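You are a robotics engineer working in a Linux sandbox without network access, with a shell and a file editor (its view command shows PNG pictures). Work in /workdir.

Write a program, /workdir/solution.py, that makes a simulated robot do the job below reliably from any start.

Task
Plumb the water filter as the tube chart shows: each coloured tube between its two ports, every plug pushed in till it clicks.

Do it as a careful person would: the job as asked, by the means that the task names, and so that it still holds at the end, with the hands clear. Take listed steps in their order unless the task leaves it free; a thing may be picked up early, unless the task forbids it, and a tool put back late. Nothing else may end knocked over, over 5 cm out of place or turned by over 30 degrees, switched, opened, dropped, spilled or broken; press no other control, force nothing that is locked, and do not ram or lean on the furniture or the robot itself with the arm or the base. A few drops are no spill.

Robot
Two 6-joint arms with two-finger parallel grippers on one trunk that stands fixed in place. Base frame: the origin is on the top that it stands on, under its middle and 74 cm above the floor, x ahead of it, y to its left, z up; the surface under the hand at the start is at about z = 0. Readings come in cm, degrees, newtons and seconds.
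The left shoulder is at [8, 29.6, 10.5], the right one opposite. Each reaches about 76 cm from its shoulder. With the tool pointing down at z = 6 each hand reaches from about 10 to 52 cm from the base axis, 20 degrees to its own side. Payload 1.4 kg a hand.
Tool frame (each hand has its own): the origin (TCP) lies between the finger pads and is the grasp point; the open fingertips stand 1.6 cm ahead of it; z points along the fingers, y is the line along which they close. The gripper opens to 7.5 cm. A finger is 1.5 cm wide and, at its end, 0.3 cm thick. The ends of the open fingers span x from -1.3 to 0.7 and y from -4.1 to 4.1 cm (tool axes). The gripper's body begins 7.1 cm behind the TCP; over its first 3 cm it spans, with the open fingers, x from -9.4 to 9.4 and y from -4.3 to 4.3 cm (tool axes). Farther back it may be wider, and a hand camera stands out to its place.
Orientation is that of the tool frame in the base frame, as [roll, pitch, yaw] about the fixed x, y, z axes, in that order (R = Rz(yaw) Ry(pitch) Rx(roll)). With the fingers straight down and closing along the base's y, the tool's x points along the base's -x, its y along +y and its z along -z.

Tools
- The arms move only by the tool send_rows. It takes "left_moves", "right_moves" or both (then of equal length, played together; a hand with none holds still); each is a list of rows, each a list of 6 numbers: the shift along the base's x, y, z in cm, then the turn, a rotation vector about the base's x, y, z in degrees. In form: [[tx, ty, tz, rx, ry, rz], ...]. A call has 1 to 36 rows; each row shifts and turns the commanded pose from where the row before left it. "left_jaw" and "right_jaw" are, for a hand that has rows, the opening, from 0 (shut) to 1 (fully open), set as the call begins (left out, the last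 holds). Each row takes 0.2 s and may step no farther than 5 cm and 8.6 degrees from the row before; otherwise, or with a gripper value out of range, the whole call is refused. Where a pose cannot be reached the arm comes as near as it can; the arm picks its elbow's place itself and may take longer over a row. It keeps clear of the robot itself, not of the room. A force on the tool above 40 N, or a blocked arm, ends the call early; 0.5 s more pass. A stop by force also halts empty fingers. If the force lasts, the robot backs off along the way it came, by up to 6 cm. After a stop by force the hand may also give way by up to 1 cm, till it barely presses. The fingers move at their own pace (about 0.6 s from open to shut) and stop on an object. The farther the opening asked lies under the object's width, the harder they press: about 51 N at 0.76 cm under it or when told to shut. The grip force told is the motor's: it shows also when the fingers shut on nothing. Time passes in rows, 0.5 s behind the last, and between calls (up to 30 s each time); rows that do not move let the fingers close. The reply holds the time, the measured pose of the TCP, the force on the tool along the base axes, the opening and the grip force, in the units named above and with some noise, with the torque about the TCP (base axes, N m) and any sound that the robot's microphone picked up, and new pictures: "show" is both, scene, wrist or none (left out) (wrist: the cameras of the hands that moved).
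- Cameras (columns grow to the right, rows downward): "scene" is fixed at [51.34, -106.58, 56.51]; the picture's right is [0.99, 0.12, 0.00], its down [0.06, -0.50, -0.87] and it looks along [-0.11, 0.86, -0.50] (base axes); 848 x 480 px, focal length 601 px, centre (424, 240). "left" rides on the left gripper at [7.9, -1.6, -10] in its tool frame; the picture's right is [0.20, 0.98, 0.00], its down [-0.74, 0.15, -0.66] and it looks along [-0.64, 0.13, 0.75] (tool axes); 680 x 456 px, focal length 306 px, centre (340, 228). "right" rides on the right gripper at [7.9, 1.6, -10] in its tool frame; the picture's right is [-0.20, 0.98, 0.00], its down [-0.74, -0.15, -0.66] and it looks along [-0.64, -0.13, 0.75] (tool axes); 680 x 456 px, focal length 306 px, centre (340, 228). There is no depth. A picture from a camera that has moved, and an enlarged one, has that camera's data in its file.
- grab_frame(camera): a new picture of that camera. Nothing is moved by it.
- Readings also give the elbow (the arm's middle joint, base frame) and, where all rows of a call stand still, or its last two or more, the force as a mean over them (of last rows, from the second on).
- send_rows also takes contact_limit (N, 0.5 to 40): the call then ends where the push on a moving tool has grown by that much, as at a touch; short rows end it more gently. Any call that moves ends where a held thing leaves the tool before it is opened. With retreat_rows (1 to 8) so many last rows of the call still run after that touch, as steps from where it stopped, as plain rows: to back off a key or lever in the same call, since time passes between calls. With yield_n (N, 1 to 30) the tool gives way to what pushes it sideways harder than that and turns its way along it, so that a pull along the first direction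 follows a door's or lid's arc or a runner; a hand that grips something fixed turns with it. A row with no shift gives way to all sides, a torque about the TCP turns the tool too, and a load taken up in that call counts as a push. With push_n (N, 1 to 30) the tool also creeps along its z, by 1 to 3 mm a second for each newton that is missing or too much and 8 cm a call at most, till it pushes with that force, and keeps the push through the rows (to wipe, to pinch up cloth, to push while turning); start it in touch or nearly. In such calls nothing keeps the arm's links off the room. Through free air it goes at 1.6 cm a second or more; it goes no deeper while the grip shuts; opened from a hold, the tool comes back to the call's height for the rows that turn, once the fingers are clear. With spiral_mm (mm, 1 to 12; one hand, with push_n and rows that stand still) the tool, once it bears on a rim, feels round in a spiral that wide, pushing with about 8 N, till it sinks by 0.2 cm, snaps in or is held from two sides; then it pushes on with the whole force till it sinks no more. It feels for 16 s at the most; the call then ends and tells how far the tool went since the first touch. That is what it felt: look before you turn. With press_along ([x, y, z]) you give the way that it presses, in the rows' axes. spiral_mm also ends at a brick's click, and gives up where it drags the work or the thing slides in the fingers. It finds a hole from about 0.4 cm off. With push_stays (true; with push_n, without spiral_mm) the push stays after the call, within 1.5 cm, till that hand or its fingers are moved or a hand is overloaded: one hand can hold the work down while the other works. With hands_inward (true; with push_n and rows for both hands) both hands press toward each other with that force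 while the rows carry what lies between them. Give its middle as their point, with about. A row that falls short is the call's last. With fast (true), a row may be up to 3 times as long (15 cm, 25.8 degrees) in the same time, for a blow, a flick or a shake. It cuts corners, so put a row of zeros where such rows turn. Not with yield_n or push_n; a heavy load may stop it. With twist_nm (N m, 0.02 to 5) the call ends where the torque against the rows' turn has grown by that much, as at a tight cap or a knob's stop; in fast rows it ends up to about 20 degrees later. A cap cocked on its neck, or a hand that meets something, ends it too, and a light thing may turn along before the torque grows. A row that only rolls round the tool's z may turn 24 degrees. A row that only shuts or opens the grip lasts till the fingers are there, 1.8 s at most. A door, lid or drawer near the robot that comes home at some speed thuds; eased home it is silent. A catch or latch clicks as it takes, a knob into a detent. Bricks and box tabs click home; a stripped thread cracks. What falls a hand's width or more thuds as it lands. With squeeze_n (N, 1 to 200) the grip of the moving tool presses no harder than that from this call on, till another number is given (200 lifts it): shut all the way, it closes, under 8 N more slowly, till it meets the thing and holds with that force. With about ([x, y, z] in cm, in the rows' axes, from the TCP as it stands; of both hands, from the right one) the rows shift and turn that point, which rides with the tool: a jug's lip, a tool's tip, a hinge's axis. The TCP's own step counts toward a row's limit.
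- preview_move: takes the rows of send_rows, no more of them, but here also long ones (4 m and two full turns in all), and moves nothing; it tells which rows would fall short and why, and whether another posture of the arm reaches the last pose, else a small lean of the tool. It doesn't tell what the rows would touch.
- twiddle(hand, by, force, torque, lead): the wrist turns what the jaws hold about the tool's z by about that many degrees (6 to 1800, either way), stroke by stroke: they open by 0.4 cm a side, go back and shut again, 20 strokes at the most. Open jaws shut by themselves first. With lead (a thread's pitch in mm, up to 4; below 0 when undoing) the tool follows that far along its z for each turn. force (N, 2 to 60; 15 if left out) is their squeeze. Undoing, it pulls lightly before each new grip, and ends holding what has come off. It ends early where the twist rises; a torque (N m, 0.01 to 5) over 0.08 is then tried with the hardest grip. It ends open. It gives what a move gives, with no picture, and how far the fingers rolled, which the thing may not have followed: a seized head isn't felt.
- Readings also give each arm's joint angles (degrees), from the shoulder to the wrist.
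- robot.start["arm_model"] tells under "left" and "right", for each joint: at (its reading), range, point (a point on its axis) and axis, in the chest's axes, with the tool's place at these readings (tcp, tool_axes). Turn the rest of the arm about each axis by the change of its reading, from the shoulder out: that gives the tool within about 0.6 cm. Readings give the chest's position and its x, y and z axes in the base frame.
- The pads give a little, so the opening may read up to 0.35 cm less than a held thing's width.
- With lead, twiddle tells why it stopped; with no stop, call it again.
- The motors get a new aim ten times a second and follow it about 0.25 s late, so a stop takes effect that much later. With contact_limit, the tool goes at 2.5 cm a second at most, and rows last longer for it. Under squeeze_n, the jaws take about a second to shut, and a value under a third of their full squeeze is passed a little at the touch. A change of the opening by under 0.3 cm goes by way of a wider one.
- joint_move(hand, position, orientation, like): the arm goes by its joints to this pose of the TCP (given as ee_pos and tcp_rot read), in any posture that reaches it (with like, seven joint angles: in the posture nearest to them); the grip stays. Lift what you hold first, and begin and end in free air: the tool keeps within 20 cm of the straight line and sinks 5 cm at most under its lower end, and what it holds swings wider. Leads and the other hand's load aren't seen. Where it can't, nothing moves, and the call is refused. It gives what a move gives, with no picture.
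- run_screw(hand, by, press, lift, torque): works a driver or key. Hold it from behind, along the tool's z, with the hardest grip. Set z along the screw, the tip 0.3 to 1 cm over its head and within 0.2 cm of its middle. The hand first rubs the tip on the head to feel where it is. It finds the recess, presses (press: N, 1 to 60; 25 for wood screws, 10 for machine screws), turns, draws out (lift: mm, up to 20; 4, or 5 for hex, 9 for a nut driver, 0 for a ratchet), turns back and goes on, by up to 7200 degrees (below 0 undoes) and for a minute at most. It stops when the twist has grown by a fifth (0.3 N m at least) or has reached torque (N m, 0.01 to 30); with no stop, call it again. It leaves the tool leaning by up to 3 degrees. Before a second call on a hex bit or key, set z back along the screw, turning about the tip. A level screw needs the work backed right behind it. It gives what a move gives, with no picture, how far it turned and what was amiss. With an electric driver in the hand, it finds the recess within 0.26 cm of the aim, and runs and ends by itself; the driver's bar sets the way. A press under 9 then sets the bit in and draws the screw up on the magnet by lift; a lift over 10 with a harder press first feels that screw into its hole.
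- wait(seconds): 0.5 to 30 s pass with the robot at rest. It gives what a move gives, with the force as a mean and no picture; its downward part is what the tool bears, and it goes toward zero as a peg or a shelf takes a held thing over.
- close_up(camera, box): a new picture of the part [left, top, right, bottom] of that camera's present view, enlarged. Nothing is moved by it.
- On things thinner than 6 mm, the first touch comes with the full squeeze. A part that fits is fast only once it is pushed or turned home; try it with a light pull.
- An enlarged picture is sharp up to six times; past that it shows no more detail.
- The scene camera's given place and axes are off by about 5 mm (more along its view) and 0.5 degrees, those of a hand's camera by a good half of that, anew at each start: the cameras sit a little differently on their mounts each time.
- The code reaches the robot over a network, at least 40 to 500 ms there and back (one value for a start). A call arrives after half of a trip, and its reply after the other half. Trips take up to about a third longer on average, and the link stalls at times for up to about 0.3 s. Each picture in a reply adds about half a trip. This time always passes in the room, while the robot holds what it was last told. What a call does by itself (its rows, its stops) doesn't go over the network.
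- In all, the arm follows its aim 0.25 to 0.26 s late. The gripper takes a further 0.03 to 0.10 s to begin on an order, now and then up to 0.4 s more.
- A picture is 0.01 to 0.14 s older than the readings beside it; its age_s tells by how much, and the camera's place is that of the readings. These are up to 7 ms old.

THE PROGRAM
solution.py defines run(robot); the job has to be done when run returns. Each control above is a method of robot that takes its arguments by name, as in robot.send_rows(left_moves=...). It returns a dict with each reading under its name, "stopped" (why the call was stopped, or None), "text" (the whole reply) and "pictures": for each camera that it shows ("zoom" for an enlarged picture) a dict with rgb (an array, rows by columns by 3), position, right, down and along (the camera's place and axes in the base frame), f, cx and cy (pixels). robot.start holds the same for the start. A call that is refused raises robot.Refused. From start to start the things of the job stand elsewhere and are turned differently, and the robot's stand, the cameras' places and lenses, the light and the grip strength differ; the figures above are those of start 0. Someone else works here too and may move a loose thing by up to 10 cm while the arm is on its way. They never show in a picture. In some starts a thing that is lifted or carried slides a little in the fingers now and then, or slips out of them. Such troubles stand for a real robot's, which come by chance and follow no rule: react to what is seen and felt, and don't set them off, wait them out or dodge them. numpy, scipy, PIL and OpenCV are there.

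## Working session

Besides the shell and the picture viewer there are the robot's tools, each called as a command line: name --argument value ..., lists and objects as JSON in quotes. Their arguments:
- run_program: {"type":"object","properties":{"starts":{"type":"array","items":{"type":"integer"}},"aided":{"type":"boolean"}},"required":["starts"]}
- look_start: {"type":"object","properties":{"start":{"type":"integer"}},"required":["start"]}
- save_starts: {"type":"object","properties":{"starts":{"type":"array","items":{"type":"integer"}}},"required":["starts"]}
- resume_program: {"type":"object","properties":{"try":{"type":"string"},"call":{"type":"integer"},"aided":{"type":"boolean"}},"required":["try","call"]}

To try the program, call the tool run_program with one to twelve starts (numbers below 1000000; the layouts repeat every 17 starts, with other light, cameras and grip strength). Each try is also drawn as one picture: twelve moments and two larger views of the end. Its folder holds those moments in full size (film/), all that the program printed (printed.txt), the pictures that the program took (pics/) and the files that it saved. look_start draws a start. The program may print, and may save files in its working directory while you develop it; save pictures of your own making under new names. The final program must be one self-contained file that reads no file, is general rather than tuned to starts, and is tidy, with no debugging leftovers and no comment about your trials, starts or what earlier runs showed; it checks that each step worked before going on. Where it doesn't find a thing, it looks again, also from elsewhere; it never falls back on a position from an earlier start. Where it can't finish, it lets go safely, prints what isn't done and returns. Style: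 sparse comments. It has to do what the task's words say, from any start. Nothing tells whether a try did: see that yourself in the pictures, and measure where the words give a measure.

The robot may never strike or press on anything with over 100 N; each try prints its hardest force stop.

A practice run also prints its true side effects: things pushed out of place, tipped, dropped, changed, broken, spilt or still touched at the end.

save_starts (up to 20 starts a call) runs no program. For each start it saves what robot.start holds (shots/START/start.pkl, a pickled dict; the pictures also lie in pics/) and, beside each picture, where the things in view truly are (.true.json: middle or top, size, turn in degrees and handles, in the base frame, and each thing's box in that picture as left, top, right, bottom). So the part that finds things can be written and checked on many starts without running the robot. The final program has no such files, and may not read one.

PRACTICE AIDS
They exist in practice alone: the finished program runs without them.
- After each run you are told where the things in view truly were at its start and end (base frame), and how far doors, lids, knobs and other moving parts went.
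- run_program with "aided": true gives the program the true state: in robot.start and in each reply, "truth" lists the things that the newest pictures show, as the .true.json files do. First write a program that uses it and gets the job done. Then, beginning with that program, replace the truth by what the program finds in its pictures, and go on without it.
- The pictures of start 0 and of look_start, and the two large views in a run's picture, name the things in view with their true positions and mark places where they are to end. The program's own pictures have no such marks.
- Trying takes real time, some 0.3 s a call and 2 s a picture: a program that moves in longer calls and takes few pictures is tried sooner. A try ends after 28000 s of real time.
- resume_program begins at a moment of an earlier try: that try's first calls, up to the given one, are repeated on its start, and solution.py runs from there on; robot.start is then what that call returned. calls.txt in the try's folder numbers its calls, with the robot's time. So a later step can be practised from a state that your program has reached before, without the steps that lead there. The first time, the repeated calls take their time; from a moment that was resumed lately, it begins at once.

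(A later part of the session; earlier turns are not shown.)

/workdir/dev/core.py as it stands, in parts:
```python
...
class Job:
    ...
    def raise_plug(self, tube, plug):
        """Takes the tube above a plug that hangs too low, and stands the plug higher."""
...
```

run_program --starts '[34,35,36,38,40,41,42,43,48,50]' --aided true

```text
start 34: the program ran to its end; ended at 1706 s after 709 calls; force stops 0; side effects: green tube is still touched; picture: runs/027_start34/film.png
truly, at the start (base frame, cm): red tube middle [57.6, -50.6, 0.4]; red tube plug middle [50.1, -45.1, 0.8], turned 41.0 degrees; red tube plug middle [54.3, -41.9, 0.8], turned -147.0 degrees; orange tube middle [17.2, 17.8, 0.4]; orange tube plug middle [20.6, 8.3, 0.8], turned -156.0 degrees; orange tube plug middle [24.8, 11.3, 0.8], turned 46.0 degrees; yellow tube middle [48.8, -55.0, 0.4]; yellow tube plug middle [40.8, -48.8, 0.8], turned 42.0 degrees; yellow tube plug middle [44.9, -45.7, 0.8], turned -147.0 degrees; blue tube middle [8.1, 1.9, 0.5]; blue tube plug middle [15.3, 0.4, 0.8], turned 61.0 degrees; black tube middle [70.3, -37.0, 0.4]; black tube plug middle [60.6, -33.7, 0.8], turned 61.0 degrees; black tube plug middle [63.5, -29.4, 0.8], turned -128.0 degrees; tube chart middle [50.1, -3.6, 13.3], turned -52.0 degrees; water filter unit middle [29.2, -25.1, 3.0], turned -47.0 degrees
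truly, at the end (base frame, cm): red tube middle [19.3, -14.0, 14.6]; red tube plug middle [12.1, -16.6, 7.0], turned -90.0 degrees; red tube plug middle [26.9, -15.6, 7.0], turned -47.0 degrees; orange tube middle [21.0, -23.6, 14.7]; orange tube plug middle [30.5, -21.6, 6.9], turned 117.0 degrees; orange tube plug middle [12.3, -24.1, 6.9], turned 115.0 degrees; yellow tube middle [22.2, -29.3, 14.6]; yellow tube plug middle [15.8, -30.1, 7.0], turned -73.0 degrees; yellow tube plug middle [23.3, -29.3, 4.1], turned -72.0 degrees; green tube middle [25.8, -32.7, 13.5]; green tube plug middle [37.8, -34.6, 7.3], turned 106.0 degrees; green tube plug middle [18.8, -36.1, 7.6], turned 29.0 degrees; blue tube middle [27.6, -45.4, 13.7]; blue tube plug middle [24.2, -44.7, 6.9], turned -141.0 degrees; blue tube plug middle [30.8, -46.4, 6.9], turned -140.0 degrees; black tube middle [31.8, -41.4, 15.9]
black tube: its plug sits badly in the fingers
black tube: its plug sits badly in the fingers
yellow tube: its port is not where it was
red tube: its plug is not where it was
red tube: it hangs out of reach
red tube: its plug is not where it was
red tube: a pose is out of reach
yellow tube: a plug has come out
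yellow tube: the hand was stopped
yellow tube: the fingers missed its plug
yellow tube: the hand was stopped
yellow tube: the fingers missed its plug
yellow tube: the hand was stopped
aborted
time 1706 calls 709 cpu 460 real 3633 mem 220

start 35: the program ran to its end; ended at 2027 s after 747 calls; force stops 0; side effects: none; picture: runs/027_start35/film.png
truly, at the start (base frame, cm): red tube middle [36.5, -65.4, 0.4]; red tube plug middle [36.1, -56.1, 0.8], turned -10.0 degrees; red tube plug middle [41.2, -57.4, 0.8], turned 162.0 degrees; orange tube middle [49.8, 8.9, 0.4]; orange tube plug middle [53.9, -0.3, 0.8], turned 20.0 degrees; yellow tube middle [14.9, -55.6, 0.4]; yellow tube plug middle [12.7, -45.7, 0.8], turned 2.0 degrees; yellow tube plug middle [17.9, -46.0, 0.8], turned 173.0 degrees; blue tube middle [37.5, 10.2, 0.5]; blue tube plug middle [33.7, 4.0, 0.8], turned 166.0 degrees; blue tube plug middle [38.8, 3.0, 0.8], turned -6.0 degrees; black tube middle [47.5, -66.6, 0.4]; black tube plug middle [47.6, -56.3, 0.8], turned -11.0 degrees; black tube plug middle [52.6, -57.7, 0.8], turned 160.0 degrees; water filter unit middle [37.0, -27.5, 3.0], turned -99.0 degrees
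truly, at the end (base frame, cm): red tube middle [41.1, -13.4, 15.3]; red tube plug middle [47.0, -18.0, 6.9], turned 78.0 degrees; red tube plug middle [34.9, -9.4, 6.9], turned 85.0 degrees; orange tube middle [38.3, -19.8, 15.8]; orange tube plug middle [30.4, -15.4, 6.9], turned -104.0 degrees; orange tube plug middle [45.9, -24.9, 6.9], turned -108.0 degrees; yellow tube middle [37.1, -26.7, 15.8]; yellow tube plug middle [44.8, -31.8, 6.9], turned 77.0 degrees; yellow tube plug middle [29.3, -22.3, 6.9], turned 79.0 degrees; green tube middle [36.0, -34.1, 15.9]; green tube plug middle [28.2, -29.2, 6.9], turned -129.0 degrees; green tube plug middle [43.5, -39.7, 6.9], turned -128.0 degrees; blue tube middle [28.7, -41.4, 13.7]; blue tube plug middle [26.5, -38.9, 6.9], turned -147.0 degrees; blue tube plug middle [30.6, -44.3, 6.9], turned -146.0 degrees; black tube middle [41.2, -42.1, 15.9]
red tube: its plug sits badly in the fingers
black tube: its plug sits badly in the fingers
black tube: its plug sits badly in the fingers
black tube: the fingers missed its plug
black tube: it hangs out of reach
black tube: no free way
black tube: the fingers missed its plug
blue tube: its port is not where it was
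black tube: it hangs out of reach
black tube: no free way
black tube: its plug is not where it was
black tube: no free way
aborted
time 2026 calls 747 cpu 423 real 3735 mem 221

start 36: the program ran to its end; ended at 942 s after 421 calls; force stops 0; side effects: none; picture: runs/027_start36/film.png
truly, at the start (base frame, cm): red tube middle [38.3, -61.5, 0.4]; red tube plug middle [33.8, -53.3, 0.8], turned 16.0 degrees; red tube plug middle [38.9, -52.2, 0.8], turned -172.0 degrees; orange tube middle [46.1, 9.3, 0.4]; orange tube plug middle [44.4, -0.7, 0.8], turned 175.0 degrees; orange tube plug middle [49.5, -0.2, 0.8], turned 16.0 degrees; yellow tube middle [18.7, -61.7, 0.4]; yellow tube plug middle [15.3, -52.2, 0.8], turned 10.0 degrees; yellow tube plug middle [20.4, -51.7, 0.8], turned -179.0 degrees; green tube middle [21.2, 10.5, 0.4]; green tube plug middle [17.5, 0.9, 0.8], turned 168.0 degrees; green tube plug middle [22.7, 0.4, 0.8], turned 0.0 degrees; blue tube middle [34.9, 6.3, 0.5]; blue tube plug middle [32.6, -0.7, 0.8], turned 178.0 degrees; blue tube plug middle [37.8, -0.4, 0.8], turned 6.0 degrees; black tube middle [53.3, -59.7, 0.4]
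truly, at the end (base frame, cm): red tube middle [36.6, -12.0, 15.3]; red tube plug middle [30.1, -8.5, 6.9], turned 96.0 degrees; orange tube middle [34.4, -18.7, 15.7]; orange tube plug middle [26.2, -14.9, 6.9], turned -95.0 degrees; orange tube plug middle [42.6, -22.9, 6.9], turned -107.0 degrees; yellow tube middle [34.0, -25.5, 15.7]; yellow tube plug middle [42.1, -29.9, 6.9], turned 90.0 degrees; yellow tube plug middle [25.7, -21.9, 6.9], turned 86.0 degrees; green tube middle [33.5, -33.1, 15.8]; green tube plug middle [25.3, -28.8, 6.9], turned -124.0 degrees; green tube plug middle [41.6, -37.9, 6.9], turned -133.0 degrees; blue tube middle [27.1, -41.1, 13.7]; blue tube plug middle [24.6, -38.7, 6.9], turned -144.0 degrees; blue tube plug middle [29.3, -43.7, 6.9], turned -142.0 degrees; black tube middle [33.3, -39.3, 15.8]; black tube plug middle [41.2, -44.5, 6.9], turned 47.0 degrees
blue tube: the fingers missed its plug
All tubes are plugged in.
time 941 calls 421 cpu 252 real 2130 mem 212

start 38: the program ran to its end; ended at 998 s after 470 calls; force stops 0; side effects: none; picture: runs/027_start38/film.png
truly, at the start (base frame, cm): red tube middle [37.4, -65.8, 0.4]; red tube plug middle [33.8, -57.2, 0.8], turned 10.0 degrees; red tube plug middle [39.0, -56.6, 0.8], turned -178.0 degrees; orange tube middle [47.0, 11.6, 0.4]; orange tube plug middle [46.1, 1.6, 0.8], turned 180.0 degrees; orange tube plug middle [51.2, 2.5, 0.8], turned 21.0 degrees; yellow tube middle [19.6, -54.6, 0.4]; yellow tube plug middle [20.2, -44.5, 0.8], turned -173.0 degrees; green tube middle [16.1, 5.1, 0.4]; green tube plug middle [15.9, -5.1, 0.8], turned -171.0 degrees; green tube plug middle [21.0, -3.8, 0.8], turned 20.0 degrees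; blue tube middle [34.2, 8.2, 0.5]; blue tube plug middle [33.8, 0.9, 0.8], turned -167.0 degrees; blue tube plug middle [38.8, 2.5, 0.8], turned 21.0 degrees; black tube middle [49.6, -66.0, 0.4]; black tube plug middle [48.4, -55.8, 0.8], turned -3.0 degrees
truly, at the end (base frame, cm): red tube middle [40.1, -12.5, 15.3]; red tube plug middle [46.8, -15.8, 6.9], turned 92.0 degrees; red tube plug middle [33.3, -9.6, 6.9], turned 108.0 degrees; orange tube middle [38.5, -19.3, 15.8]; orange tube plug middle [30.0, -16.3, 6.9], turned -90.0 degrees; orange tube plug middle [47.0, -22.8, 6.9], turned -99.0 degrees; yellow tube middle [38.7, -26.2, 15.7]; yellow tube plug middle [47.1, -29.8, 6.9], turned 88.0 degrees; yellow tube plug middle [30.1, -23.3, 6.9], turned 92.0 degrees; green tube middle [38.9, -33.9, 15.8]; green tube plug middle [30.3, -30.3, 6.9], turned -126.0 degrees; green tube plug middle [47.3, -37.8, 6.9], turned -145.0 degrees; blue tube middle [33.3, -42.2, 13.7]; blue tube plug middle [30.5, -40.2, 6.9], turned -146.0 degrees; blue tube plug middle [35.6, -44.7, 6.9], turned -142.0 degrees; black tube middle [39.1, -40.0, 15.8]
orange tube: the hand was stopped
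black tube: the hand was stopped
All tubes are plugged in.
time 998 calls 470 cpu 243 real 2203 mem 212

start 40: the program ran to its end; ended at 1576 s after 661 calls; force stops 0; side effects: none; picture: runs/027_start40/film.png
truly, at the start (base frame, cm): red tube middle [63.7, -44.1, 0.4]; red tube plug middle [57.8, -36.9, 0.8], turned 27.0 degrees; red tube plug middle [62.5, -34.9, 0.8], turned -161.0 degrees; orange tube middle [19.0, 16.0, 0.4]; orange tube plug middle [27.2, 10.1, 0.8], turned -122.0 degrees; orange tube plug middle [29.0, 14.9, 0.8], turned 80.0 degrees; yellow tube middle [57.5, -49.3, 0.4]; yellow tube plug middle [49.5, -43.2, 0.8], turned 42.0 degrees; yellow tube plug middle [53.6, -40.0, 0.8], turned -147.0 degrees; green tube middle [9.6, 2.0, 0.6]; green tube plug middle [4.9, -7.0, 0.7], turned 168.0 degrees; green tube plug middle [9.4, -8.1, 0.7], turned 165.0 degrees; blue tube middle [13.3, 2.4, 0.8]; blue tube plug middle [20.0, -0.7, 0.8], turned 60.0 degrees; blue tube plug middle [20.2, 4.7, 0.8], turned 90.0 degrees; black tube middle [74.6, -31.2, 0.4]
truly, at the end (base frame, cm): red tube middle [26.0, -1.2, 14.8]; red tube plug middle [24.8, -4.6, 6.9], turned -12.0 degrees; red tube plug middle [25.9, -0.5, 5.1], turned -12.0 degrees; orange tube middle [35.9, -8.0, 15.7]; orange tube plug middle [27.4, -11.6, 6.9], turned 161.0 degrees; yellow tube plug middle [32.6, -16.3, 6.9], turned -28.0 degrees; yellow tube plug middle [49.1, -8.4, 6.9], turned -37.0 degrees; green tube middle [46.6, -17.6, 15.8]; green tube plug middle [55.0, -13.8, 6.9], turned 137.0 degrees; green tube plug middle [37.8, -21.0, 6.9], turned 137.0 degrees; blue tube middle [48.5, -27.1, 13.7]; blue tube plug middle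 [45.1, -27.6, 6.9], turned -109.0 degrees; blue tube plug middle [51.8, -27.1, 6.9], turned -108.0 degrees; black tube middle [42.7, -19.4, 14.5]; black tube plug middle [42.2, -25.1, 7.1], turned -53.0 degrees; black tube plug middle [37.1, -19.3, 5.2], turned -48.0 degrees
black tube: the fingers missed its plug
black tube: it hangs out of reach
black tube: the fingers missed its plug
black tube: it hangs out of reach
black tube: its plug is not where it was
black tube: the fingers missed its plug
green tube: its port is not where it was
green tube: its port is not where it was
green tube: its plug sits badly in the fingers
green tube: its plug sits badly in the fingers
green tube: its plug sits badly in the fingers
red tube: its plug sits badly in the fingers
aborted
time 1576 calls 661 cpu 318 real 3009 mem 212

start 41: the program ran to its end; ended at 1302 s after 547 calls; force stops 0; side effects: none; picture: runs/027_start41/film.png
truly, at the start (base frame, cm): red tube middle [66.7, -41.0, 0.4]; red tube plug middle [58.7, -36.1, 0.8], turned 46.0 degrees; red tube plug middle [62.6, -32.6, 0.8], turned -142.0 degrees; orange tube middle [21.3, 21.0, 0.4]; orange tube plug middle [27.0, 12.6, 0.8], turned -141.0 degrees; orange tube plug middle [30.4, 16.5, 0.8], turned 60.0 degrees; yellow tube middle [61.2, -48.3, 0.4]; yellow tube plug middle [51.6, -45.1, 0.8], turned 61.0 degrees; yellow tube plug middle [54.5, -40.7, 0.8], turned -128.0 degrees; green tube middle [4.8, 9.8, 0.4]; green tube plug middle [8.6, 0.3, 0.8], turned -149.0 degrees; green tube plug middle [12.7, 3.4, 0.8], turned 43.0 degrees; blue tube middle [15.0, 10.3, 0.5]; blue tube plug middle [19.7, 4.7, 0.8], turned -124.0 degrees; black tube middle [75.0, -34.0, 0.4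]; black tube plug middle [67.7, -26.8, 0.8], turned 36.0 degrees
truly, at the end (base frame, cm): red tube middle [25.6, -7.9, 15.2]; red tube plug middle [18.6, -10.9, 6.9], turned -2.0 degrees; red tube plug middle [31.9, -4.3, 6.9], turned -25.0 degrees; orange tube middle [29.9, -13.5, 15.8]; orange tube plug middle [37.5, -8.6, 7.0], turned 141.0 degrees; orange tube plug middle [21.7, -17.7, 6.9], turned 160.0 degrees; yellow tube middle [35.4, -17.7, 15.7]; yellow tube plug middle [27.3, -22.0, 6.9], turned -33.0 degrees; yellow tube plug middle [43.0, -12.8, 6.9], turned -37.0 degrees; green tube middle [41.4, -22.3, 15.8]; green tube plug middle [49.4, -17.7, 6.9], turned 131.0 degrees; green tube plug middle [32.8, -26.2, 6.9], turned 137.0 degrees; blue tube middle [44.0, -31.5, 13.7]; blue tube plug middle [40.6, -32.3, 6.9], turned -115.0 degrees; blue tube plug middle [47.3, -31.3, 6.9], turned -108.0 degrees; black tube middle [46.3, -26.2, 15.8]
black tube: the fingers missed its plug
black tube: its second plug is out of reach
black tube: it hangs out of reach
red tube: no free way
red tube: no free way
All tubes are plugged in.
time 1302 calls 547 cpu 340 real 2607 mem 213

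start 42: the program ran to its end; ended at 956 s after 431 calls; force stops 0; side effects: none; picture: runs/027_start42/film.png
truly, at the start (base frame, cm): red tube middle [40.2, -66.8, 0.4]; red tube plug middle [34.9, -59.2, 0.8], turned 22.0 degrees; red tube plug middle [39.8, -57.6, 0.8], turned -166.0 degrees; orange tube middle [48.2, 7.4, 0.4]; orange tube plug middle [44.4, -1.9, 0.8], turned 163.0 degrees; orange tube plug middle [49.6, -2.5, 0.8], turned 4.0 degrees; yellow tube middle [15.4, -61.5, 0.4]; yellow tube plug middle [16.8, -51.5, 0.8], turned -19.0 degrees; yellow tube plug middle [21.6, -53.5, 0.8], turned 152.0 degrees; green tube middle [13.9, -4.3, 0.4]; green tube plug middle [14.1, -14.5, 0.8], turned -169.0 degrees; green tube plug middle [19.1, -13.0, 0.8], turned 22.0 degrees; blue tube middle [40.4, 7.1, 0.5]; blue tube plug middle [34.9, 2.4, 0.8], turned 147.0 degrees; blue tube plug middle [39.4, -0.1, 0.8], turned -25.0 degrees; black tube middle [54.2, -66.1, 0.4]
truly, at the end (base frame, cm): red tube middle [39.9, -14.0, 15.3]; red tube plug middle [46.5, -17.6, 6.9], turned 87.0 degrees; red tube plug middle [33.2, -10.8, 6.9], turned 99.0 degrees; orange tube middle [38.0, -20.7, 15.7]; orange tube plug middle [29.6, -17.4, 6.9], turned -90.0 degrees; yellow tube middle [37.9, -27.6, 15.7]; yellow tube plug middle [46.2, -31.6, 6.9], turned 89.0 degrees; yellow tube plug middle [29.5, -24.4, 6.9], turned 88.0 degrees; green tube middle [37.9, -35.2, 15.8]; green tube plug middle [29.3, -31.4, 6.9], turned -135.0 degrees; green tube plug middle [46.1, -39.6, 6.9], turned -132.0 degrees; blue tube middle [31.8, -43.5, 13.7]; blue tube plug middle [29.1, -41.3, 6.9], turned -147.0 degrees; blue tube plug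 middle [34.0, -46.0, 6.9], turned -141.0 degrees; black tube middle [37.8, -41.5, 15.8]; black tube plug middle [46.0, -46.2, 6.9], turned 51.0 degrees
All tubes are plugged in.
time 955 calls 431 cpu 232 real 2137 mem 212

start 43: the program ran to its end; ended at 1423 s after 575 calls; force stops 0; side effects: none; picture: runs/027_start43/film.png
truly, at the start (base frame, cm): red tube middle [67.9, -39.8, 1.0]; red tube plug middle [58.9, -37.4, 0.8], turned -101.0 degrees; red tube plug middle [61.0, -33.8, 0.7], turned -115.0 degrees; orange tube middle [29.5, 25.4, 0.4]; orange tube plug middle [30.2, 15.4, 0.8], turned -171.0 degrees; orange tube plug middle [35.1, 17.1, 0.8], turned 30.0 degrees; yellow tube middle [55.6, -53.0, 0.4]; yellow tube plug middle [51.1, -43.9, 0.8], turned 16.0 degrees; yellow tube plug middle [56.2, -42.9, 0.8], turned -173.0 degrees; green tube middle [10.1, 8.4, 0.4]; green tube plug middle [10.5, -1.8, 0.8], turned -169.0 degrees; green tube plug middle [15.5, -0.3, 0.8], turned 23.0 degrees; blue tube middle [20.5, 13.8, 0.5]; blue tube plug middle [22.4, 6.8, 0.8], turned -148.0 degrees; blue tube plug middle [26.6, 9.8, 0.8], turned 40.0 degrees; black tube middle [72.5, -36.6, 0.6]
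truly, at the end (base frame, cm): red tube middle [26.5, -6.5, 15.2]; red tube plug middle [19.3, -9.0, 6.9], turned -7.0 degrees; red tube plug middle [33.1, -3.4, 6.9], turned -33.0 degrees; orange tube middle [30.4, -12.4, 15.7]; orange tube plug middle [38.4, -8.0, 6.9], turned 137.0 degrees; orange tube plug middle [21.9, -16.0, 6.9], turned 150.0 degrees; yellow tube middle [35.6, -17.0, 15.7]; yellow tube plug middle [27.2, -20.7, 6.9], turned -33.0 degrees; yellow tube plug middle [43.6, -12.7, 6.9], turned -41.0 degrees; green tube middle [41.4, -22.1, 15.8]; green tube plug middle [49.6, -18.0, 6.9], turned 136.0 degrees; green tube plug middle [32.4, -25.3, 6.9], turned 163.0 degrees; blue tube middle [43.4, -31.8, 13.7]; blue tube plug middle [46.5, -31.3, 6.9], turned 117.0 degrees; blue tube plug middle [39.8, -32.0, 7.0], turned 125.0 degrees; black tube middle [40.4, -26.7, 15.3]
black tube: its plug is not where it was
black tube: its second plug is out of reach
black tube: its plug is not where it was
black tube: the fingers missed its plug
black tube: its plug is not where it was
black tube: it hangs out of reach
black tube: its plug is not where it was
black tube: the hand was stopped
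black tube: its plug is not where it was
black tube: its second plug is out of reach
black tube: it hangs out of reach
black tube: it hangs out of reach
Not done: the black tube is not plugged into DRAIN
time 1422 calls 575 cpu 415 real 2885 mem 212

start 48: the program ran to its end; ended at 1343 s after 538 calls; force stops 0; side effects: none; picture: runs/027_start48/film.png
truly, at the start (base frame, cm): red tube middle [36.3, -66.6, 0.4]; red tube plug middle [33.5, -57.7, 0.8], turned 6.0 degrees; red tube plug middle [38.7, -57.6, 0.8], turned 177.0 degrees; orange tube middle [51.8, 9.5, 0.4]; orange tube plug middle [46.6, 0.9, 0.8], turned 154.0 degrees; orange tube plug middle [51.6, -0.5, 0.8], turned -5.0 degrees; yellow tube middle [22.5, -64.1, 0.4]; yellow tube plug middle [17.3, -55.5, 0.8], turned 21.0 degrees; yellow tube plug middle [22.4, -54.0, 0.8], turned -169.0 degrees; green tube middle [21.2, 12.3, 0.4]; green tube plug middle [22.6, 2.2, 0.8], turned -163.0 degrees; green tube plug middle [27.4, 4.2, 0.8], turned 29.0 degrees; blue tube middle [37.2, 7.3, 0.5]; blue tube plug middle [37.4, 0.0, 0.8], turned -162.0 degrees; blue tube plug middle [42.2, 2.0, 0.8], turned 26.0 degrees; black tube middle [44.7, -67.0, 0.4]
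truly, at the end (base frame, cm): red tube middle [35.9, -12.6, 15.3]; red tube plug middle [42.1, -16.8, 6.9], turned 81.0 degrees; red tube plug middle [29.5, -8.8, 6.9], turned 94.0 degrees; orange tube middle [33.4, -19.1, 15.7]; orange tube plug middle [25.3, -15.0, 6.9], turned -89.0 degrees; orange tube plug middle [41.3, -23.8, 6.9], turned -95.0 degrees; yellow tube middle [32.6, -26.0, 15.7]; yellow tube plug middle [24.5, -21.9, 6.9], turned 84.0 degrees; green tube middle [31.9, -33.6, 15.8]; green tube plug middle [23.8, -28.9, 6.9], turned -122.0 degrees; green tube plug middle [39.7, -38.7, 6.9], turned -127.0 degrees; blue tube middle [25.0, -41.2, 13.7]; blue tube plug middle [22.6, -38.7, 6.9], turned -149.0 degrees; blue tube plug middle [27.0, -43.9, 6.9], turned -156.0 degrees; black tube middle [31.3, -39.7, 15.8]; black tube plug middle [38.9, -45.2, 6.9], turned 45.0 degrees
red tube: its plug sits badly in the fingers
red tube: its plug sits badly in the fingers
orange tube: its plug is not where it was
green tube: no free way
green tube: the fingers missed its plug
black tube: its plug is not where it was
All tubes are plugged in.
time 1342 calls 538 cpu 326 real 2815 mem 225

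start 50: the program ran to its end; ended at 1904 s after 804 calls; force stops 0; side effects: green tube is still touched; black tube is still touched; picture: runs/027_start50/film.png
truly, at the start (base frame, cm): red tube middle [34.3, -63.3, 0.4]; red tube plug middle [35.6, -54.0, 0.8], turned -20.0 degrees; red tube plug middle [40.3, -56.2, 0.8], turned 152.0 degrees; orange tube middle [46.9, 10.8, 0.4]; orange tube plug middle [51.4, 1.8, 0.8], turned 22.0 degrees; yellow tube middle [21.7, -65.0, 0.4]; yellow tube plug middle [17.2, -55.9, 0.8], turned 16.0 degrees; yellow tube plug middle [22.3, -54.9, 0.8], turned -173.0 degrees; green tube middle [27.0, 13.0, 0.4]; green tube plug middle [23.5, 3.4, 0.8], turned 169.0 degrees; green tube plug middle [28.6, 3.0, 0.8], turned 1.0 degrees; blue tube middle [40.7, 7.2, 0.5]; blue tube plug middle [37.1, 0.8, 0.8], turned 168.0 degrees; black tube middle [50.4, -66.2, 0.4]; black tube plug middle [45.7, -57.1, 0.8], turned 17.0 degrees; black tube plug middle [50.8, -55.9, 0.8], turned -172.0 degrees
truly, at the end (base frame, cm): red tube middle [35.5, -13.7, 15.3]; red tube plug middle [42.4, -16.6, 6.9], turned 96.0 degrees; orange tube middle [39.5, -22.8, 16.0]; orange tube plug middle [39.6, -25.3, 6.8], turned -106.0 degrees; orange tube plug middle [43.0, -23.7, 6.9], turned -103.0 degrees; yellow tube middle [29.2, -25.1, 15.4]; yellow tube plug middle [27.2, -23.6, 5.6], turned 76.0 degrees; yellow tube plug middle [26.1, -25.1, 6.9], turned 76.0 degrees; green tube middle [36.0, -32.8, 15.5]; green tube plug middle [26.9, -32.0, 7.0], turned -115.0 degrees; green tube plug middle [44.2, -38.5, 7.0], turned -119.0 degrees; blue tube middle [31.3, -42.0, 12.6]; blue tube plug middle [27.5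, -41.9, 7.0], turned -145.0 degrees; blue tube plug middle [32.9, -46.2, 7.0], turned -148.0 degrees; black tube middle [37.6, -40.3, 15.3]; black tube plug middle [44.9, -45.2, 6.9], turned 50.0 degrees
yellow tube: its plug is too far askew in the fingers
yellow tube: its plug is not where it was
yellow tube: the fingers closed behind its plug
yellow tube: the fingers closed behind its plug
yellow tube: the fingers missed its plug
yellow tube: the fingers closed behind its plug
yellow tube: the fingers closed behind its plug
orange tube: a plug has come out
green tube: its plug did not go in
black tube: its plug sits badly in the fingers
orange tube: a pose is out of reach
orange tube: the hand was stopped
orange tube: a pose is out of reach
aborted
time 1904 calls 804 cpu 395 real 3702 mem 212
```

```bash
cd /workdir/dev; cat > sg.sh <<'E'
#!/bin/bash
# sg.sh RUN from to : very condensed log
awk -v a=${2:-0} -v b=${3:-9999} '$1>=a && $1<=b' /workdir/runs/$1*/log.txt | grep -E '== step| x |raised_plugs|held_plug|confirm|second_grasp|> seat|> stand|> raise|> take |grip \(0|!|sight_hole' | grep -vE "x (take_hanging|raise_plug|push_home|find_raised)" | uniq | sed -E 's/np.int64//g; s/np.float64//g; s/\[ +/[/g; s/ +/ /g; s/ = None//; s/from \(\[.*\]\) \[/| [/; s/the force on the tool changed.*\[\]/limit/; s/\[[0-9.]+s\]//; s/ cpu.*//; s/ y-?[0-9]+ t/t/g; s/^ ?([0-9]+) [0-9]+ /\1 /; s/> raise_plug.*/> raise_plug/; s/\(\(\[[^)]*\)\)\)$//' | cut -c1-${W:-170}
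E
chmod +x sg.sh; n=$(grep -n "== step black" ../runs/027_start35/log.txt | head -1 | awk '{print $2}'); echo $n; ./sg.sh 027_start35 $n 640 | head -120
```

```text
374
374 == step black []
376 > take (black ([50.17 -56.6 0.75] [0.23 0.97 0. ] 0.69) -95.00 -15.00 0.00 
379 confirm ([50.32 -56.21 0.76] [0.26 0.96 0.01] [0.58]) | [47.6, -56.3, 0.8]t90
384 < grip (0.00) = 1.35 
391 == step black []
393 > take (black ([34.09 -55.09 0.75] [0.93 0.37 0. ] 0.74) -41.00 0.00 0.00 
395 confirm ([34.23 -55.25 0.75] [0.93 0.37 0. ] [0.49]) | [31.8, -55.2, 0.8]t90
399 < grip (0.00) = 1.30 
401 > seat (black 7 320.00 (3.50 3.90))
402 < sight_hole (black 7) = [44.98 -46.1 6.1 ] off [0.06 0.33 0. ] 
403 < held_plug = (([-0.15 -0.01 0.94] [-0.67 0. 0.74]) 1.44) from [-0.07 0. 1.53] th -40.8 -> -42.0 [39.4, -49.6, 12.8]t1 
428 ! ['heard: snap'] F [-2.0, 1.7, 20.6] at [42.67, -45.59, 7.1]
432 == step black [(7)]
436 < raised_plugs = (([42.54 -42.83 5.39] [0.1 -0.17 -0.98] 0.49) ([43.32 -38.83 8.72] [0.04 -0.19 -0.98] 0.44)) [42.5, -46.3, 6.9]t1 [40.2, -43.0, 5.2]t11 
436 second_grasp (1.49 -45.00 70.00 320.00)
438 confirm ([42.72 -42.84 5.41] [0.1 -0.17 -0.98] [0.57]) | [42.5, -46.3, 6.9]t1 [40.2, -43.0, 5.2]t11
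442 < grip (0.00) = 1.35 
443 > seat (black 4 320.00 (1.50 3.00))
446 < sight_hole (black 4) = [29.5 -35.04 6.1 ] off [-0.02 0.25 0. ] 
447 < held_plug = (([-0.56 0. 1.1 ] [-0.68 0.01 0.74]) 1.12) from [-0.48 0. 1.46] th -45.1 -> -42.7 [42.5, -46.3, 6.9]t2 
447 x seat its plug sits badly in the fingers
447 > stand (black)
452 == step black [(7)]
456 < raised_plugs = (([42.6 -40.64 8.72] [0.04 -0.1 -0.99] 0.47) ([43.15 -36.08 3.27] [0.91 -0.12 -0.4 ] 0.45)) [42.5, -46.3, 6.9]t1 
458 < raised_plugs = (([42.71 -40.17 8.6 ] [0.04 -0.1 -0.99] 0.55)) [42.5, -46.3, 6.9]t1 [40.4, -40.4, 8.2]t16 
458 second_grasp (1.49 -45.00 70.00 320.00)
460 confirm ([42.93 -40.09 8.61] [0.04 -0.1 -0.99] [0.38]) | [42.5, -46.3, 6.9]t1
462 < grip (0.00) = 1.32 
463 > seat (black 4 320.00 (1.50 3.00))
464 < sight_hole (black 4) = [29.42 -35.24 6.1 ] off [-0.1 0.05 0. ] 
465 < held_plug = (([-1.54 0.11 1.85] [-0.84 -0.01 0.55]) 0.73) from [-0.5 0. 1.42] th -45.0 -> -57.0 [42.5, -46.3, 6.9]t2 [25.2, -37.3, 9.7]t17 
465 x seat its plug sits badly in the fingers
465 > stand (black)
474 == step black [(7)]
478 < raised_plugs = (([42.71 -39.92 8.54] [0. 0.26 -0.97] 0.53)) [42.5, -46.3, 6.9]t1 
478 second_grasp (0.39 -35.00 230.00 320.00)
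480 confirm ([42.98 -39.74 8.6 ] [0. 0.26 -0.97] [0.42]) from ([42.71 -39.92 8.54] [0. 0.26 -0.97]) 
485 < grip (0.00) = 0.00 
487 == step black [(7)]
491 < raised_plugs = (([45.02 -38. 5.85] [0.32 0.52 -0.79] 0.45)) [42.5, -46.3, 6.9]t0 [42.8, -38.1, 5.1]t20 
493 < raised_plugs = (([44.37 -38.3 6.49] [-0.33 -0.94 0.01] 0.49)) [42.5, -46.3, 6.9]t0 [42.8, -38.1, 4.9]t19 
493 second_grasp (-8.32 -40.00 280.00 320.00)
493 > raise_plug
499 == step black [(7)]
503 < raised_plugs = (([44.62 -37.97 6.32] [-0.16 0.21 -0.97] 0.51) ([41.11 -35.64 4.99] [0.98 -0.12 0.15] 0.44)) [42.5, -46.3, 6.9]t0 
503 second_grasp (-2.99 -35.00 20.00 220.00)
503 > raise_plug
503 x travel no free way
504 == step black [(7)]
508 < raised_plugs = (([43.59 -39.88 8.66] [0.03 -0.11 -0.99] 0.39) ([41.65 -32.55 9.58] [0.79 0.11 -0.6 ] 0.38)) [42.5, -46.3, 6.9]t0 [42.7, -38.2, 5.4]t20 
510 < raised_plugs = (([41.19 -37.66 8.78] [0.74 -0.04 -0.67] 0.43) ([43.95 -38.8 7.16] [0.02 -0.2 -0.98] 0.42)) [42.5, -46.3, 6.9]t0 [42.7, -38.2, 5.5]t20 
510 second_grasp (1.87 -40.00 100.00 320.00)
512 confirm ([41.02 -37.63 8.6 ] [0.74 -0.04 -0.67] [0.16]) | [42.5, -46.3, 6.9]t0 [42.7, -38.2, 5.5]t20
515 < grip (0.00) = 0.00 
521 == step blue []
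523 > take (blue ([36.11 4.79 0.75] [-0.17 -0.99 0. ] 0.93) 110.00 0.00 0.00 
525 confirm ([35.94 4.94 0.75] [-0.16 -0.99 0. ] [0.88]) | [33.7, 4.0, 0.8]t90 [38.8, 3.0, 0.8]t90
529 < grip (0.00) = 1.33 
535 == step blue []
537 > take (blue ([17.47 -11.75 0.75] [-0.33 -0.94 0. ] 0.92) 95.00 0.00 0.00 
539 confirm ([17.39 -11.64 0.75] [-0.32 -0.95 0. ] [0.94]) | [15.0, -12.3, 0.8]t90 [20.3, -14.1, 0.8]t90
542 < grip (0.00) = 1.33 
548 == step blue []
550 > take (blue ([16.17 -4. 0.75] [-0.62 0.78 0. ] 0.92) -41.00 0.00 0.00 
552 confirm ([16.1 -4.05 0.75] [-0.64 0.77 0. ] [0.67]) | [17.2, -0.7, 0.8]t90 [13.6, -3.8, 0.8]t90
556 < grip (0.00) = 1.30 
559 > seat (blue 6 310.00 (3.50 3.90))
560 < sight_hole (blue 6) = [33.09 -44.26 6.1 ] off [0.26 -0.02 0. ] 
561 < held_plug = (([-0.69 -0.02 1.61] [-0.65 0.01 0.76]) 1.39) from [-0.32 0. 1.41] th -40.9 -> -40.9 [24.9, -42.8, 11.0]t10 [27.2, -46.3, 12.1]t0 
576 ! ['heard: snap'] F [0.9, -0.2, 21.2] at [30.94, -43.13, 8.14]
580 == step blue [(6)]
584 < raised_plugs = (([30.92 -40.59 5.69] [0.06 -0.09 -0.99] 0.46) ([30.9 -40.49 7. ] [0.05 -0.1 -0.99] 0.44)) [28.6, -40.8, 5.9]t10 [30.7, -44.3, 6.9]t0 
586 < raised_plugs = (([30.83 -40.84 6.44] [0.07 -0.22 -0.97] 0.86)) [28.6, -40.8, 5.9]t10 [30.7, -44.3, 6.9]t0 
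586 second_grasp (1.46 -45.00 60.00 310.00)
588 confirm ([30.92 -40.72 6.42] [0.07 -0.22 -0.97] [0.65]) | [28.6, -40.8, 5.9]t10 [30.7, -44.3, 6.9]t0
590 < grip (0.00) = 1.34 
591 > seat (blue 5 310.00 (1.50 3.00))
596 x sight_hole its port is not where it was
596 x seat its port is not where it was
596 > stand (blue)
605 == step blue [(6)]
609 < raised_plugs = (([32.26 -38.19 8.39] [0.33 0.26 -0.91] 0.56) ([32.8 -40.24 6.15] [0.25 -0.45 -0.86] 0.52)) [29.9, -38.3, 8.1]t21 [30.7, -44.3, 6.9]t1 
611 < raised_plugs = (([32.25 -38.19 8.44] [0.32 0.25 -0.91] 0.75)) [29.9, -38.3, 8.1]t21 [30.7, -44.3, 6.9]t1 
611 second_grasp (1.80 -40.00 190.00 310.00)
613 confirm ([32.12 -38.63 8.27] [0.32 0.25 -0.91] [0.68]) | [29.9, -38.3, 8.1]t21 [30.7, -44.3, 6.9]t1
615 < grip (0.00) = 1.34 
616 > seat (blue 5 310.00 (1.50 3.00))
617 < sight_hole (blue 5) = [28.83 -39.09 6.1 ] off [-0.17 -0.27 0. ] 
618 < held_plug = (([-0.76 -0. 1.21] [-0.68 0.01 0.73]) 1.29) from [-0.3 0. 1.48] th -40.3 -> -43.0 [24.1, -40.5, 9.7]t3 [30.7, -44.3, 6.9]t1 
```

```bash
cd /workdir; wc -l parts/*.py; ls dev; ls runs | tail -15
```

```text
  197 parts/p1_geometry.py
  282 parts/p2_calibration.py
  197 parts/p3_room.py
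  161 parts/p4_arm.py
  305 parts/p5_sight.py
  335 parts/p6_plan.py
  491 parts/p7_job.py
 1968 total
__pycache__
a1.py
a2.py
a3.py
build.py
c1.py
c2.py
c3.py
c4.py
c5.py
c6.py
c7.py
cal12.pkl
cals.pkl
core.py
e1.py
e_ctx8a.py
e_ctx8b.py
e_ctx8c.py
ed.py
f1.py
f2.py
f3.py
fake.py
g1.py
g2.py
g3.py
g4.py
g5.py
g6.py
g7.py
g8.py
grip.pkl
h1.py
h10.py
h11.py
h2.py
h3.py
h4.py
h5.py
h6.py
h7.py
h8.py
h9.py
kin.py
lg.sh
m1.py
m2.py
m3.py
m4.py
m5.py
mont.py
near.py
ov.py
ov2.py
parts_v1
plan.json
pv.py
rl.py
rows.py
s1.py
sg.sh
t1.py
t2.py
t3.py
t4.py
t5.py
truth.py
views.pkl
vis0.py
viz.py
world.pkl
wrap.py
x1.py
x_cam.py
xl.py
026_start19
026_start22
026_start23
026_start26
026_start30
027_start34
027_start35
027_start36
027_start38
027_start40
027_start41
027_start42
027_start43
027_start48
027_start50
```

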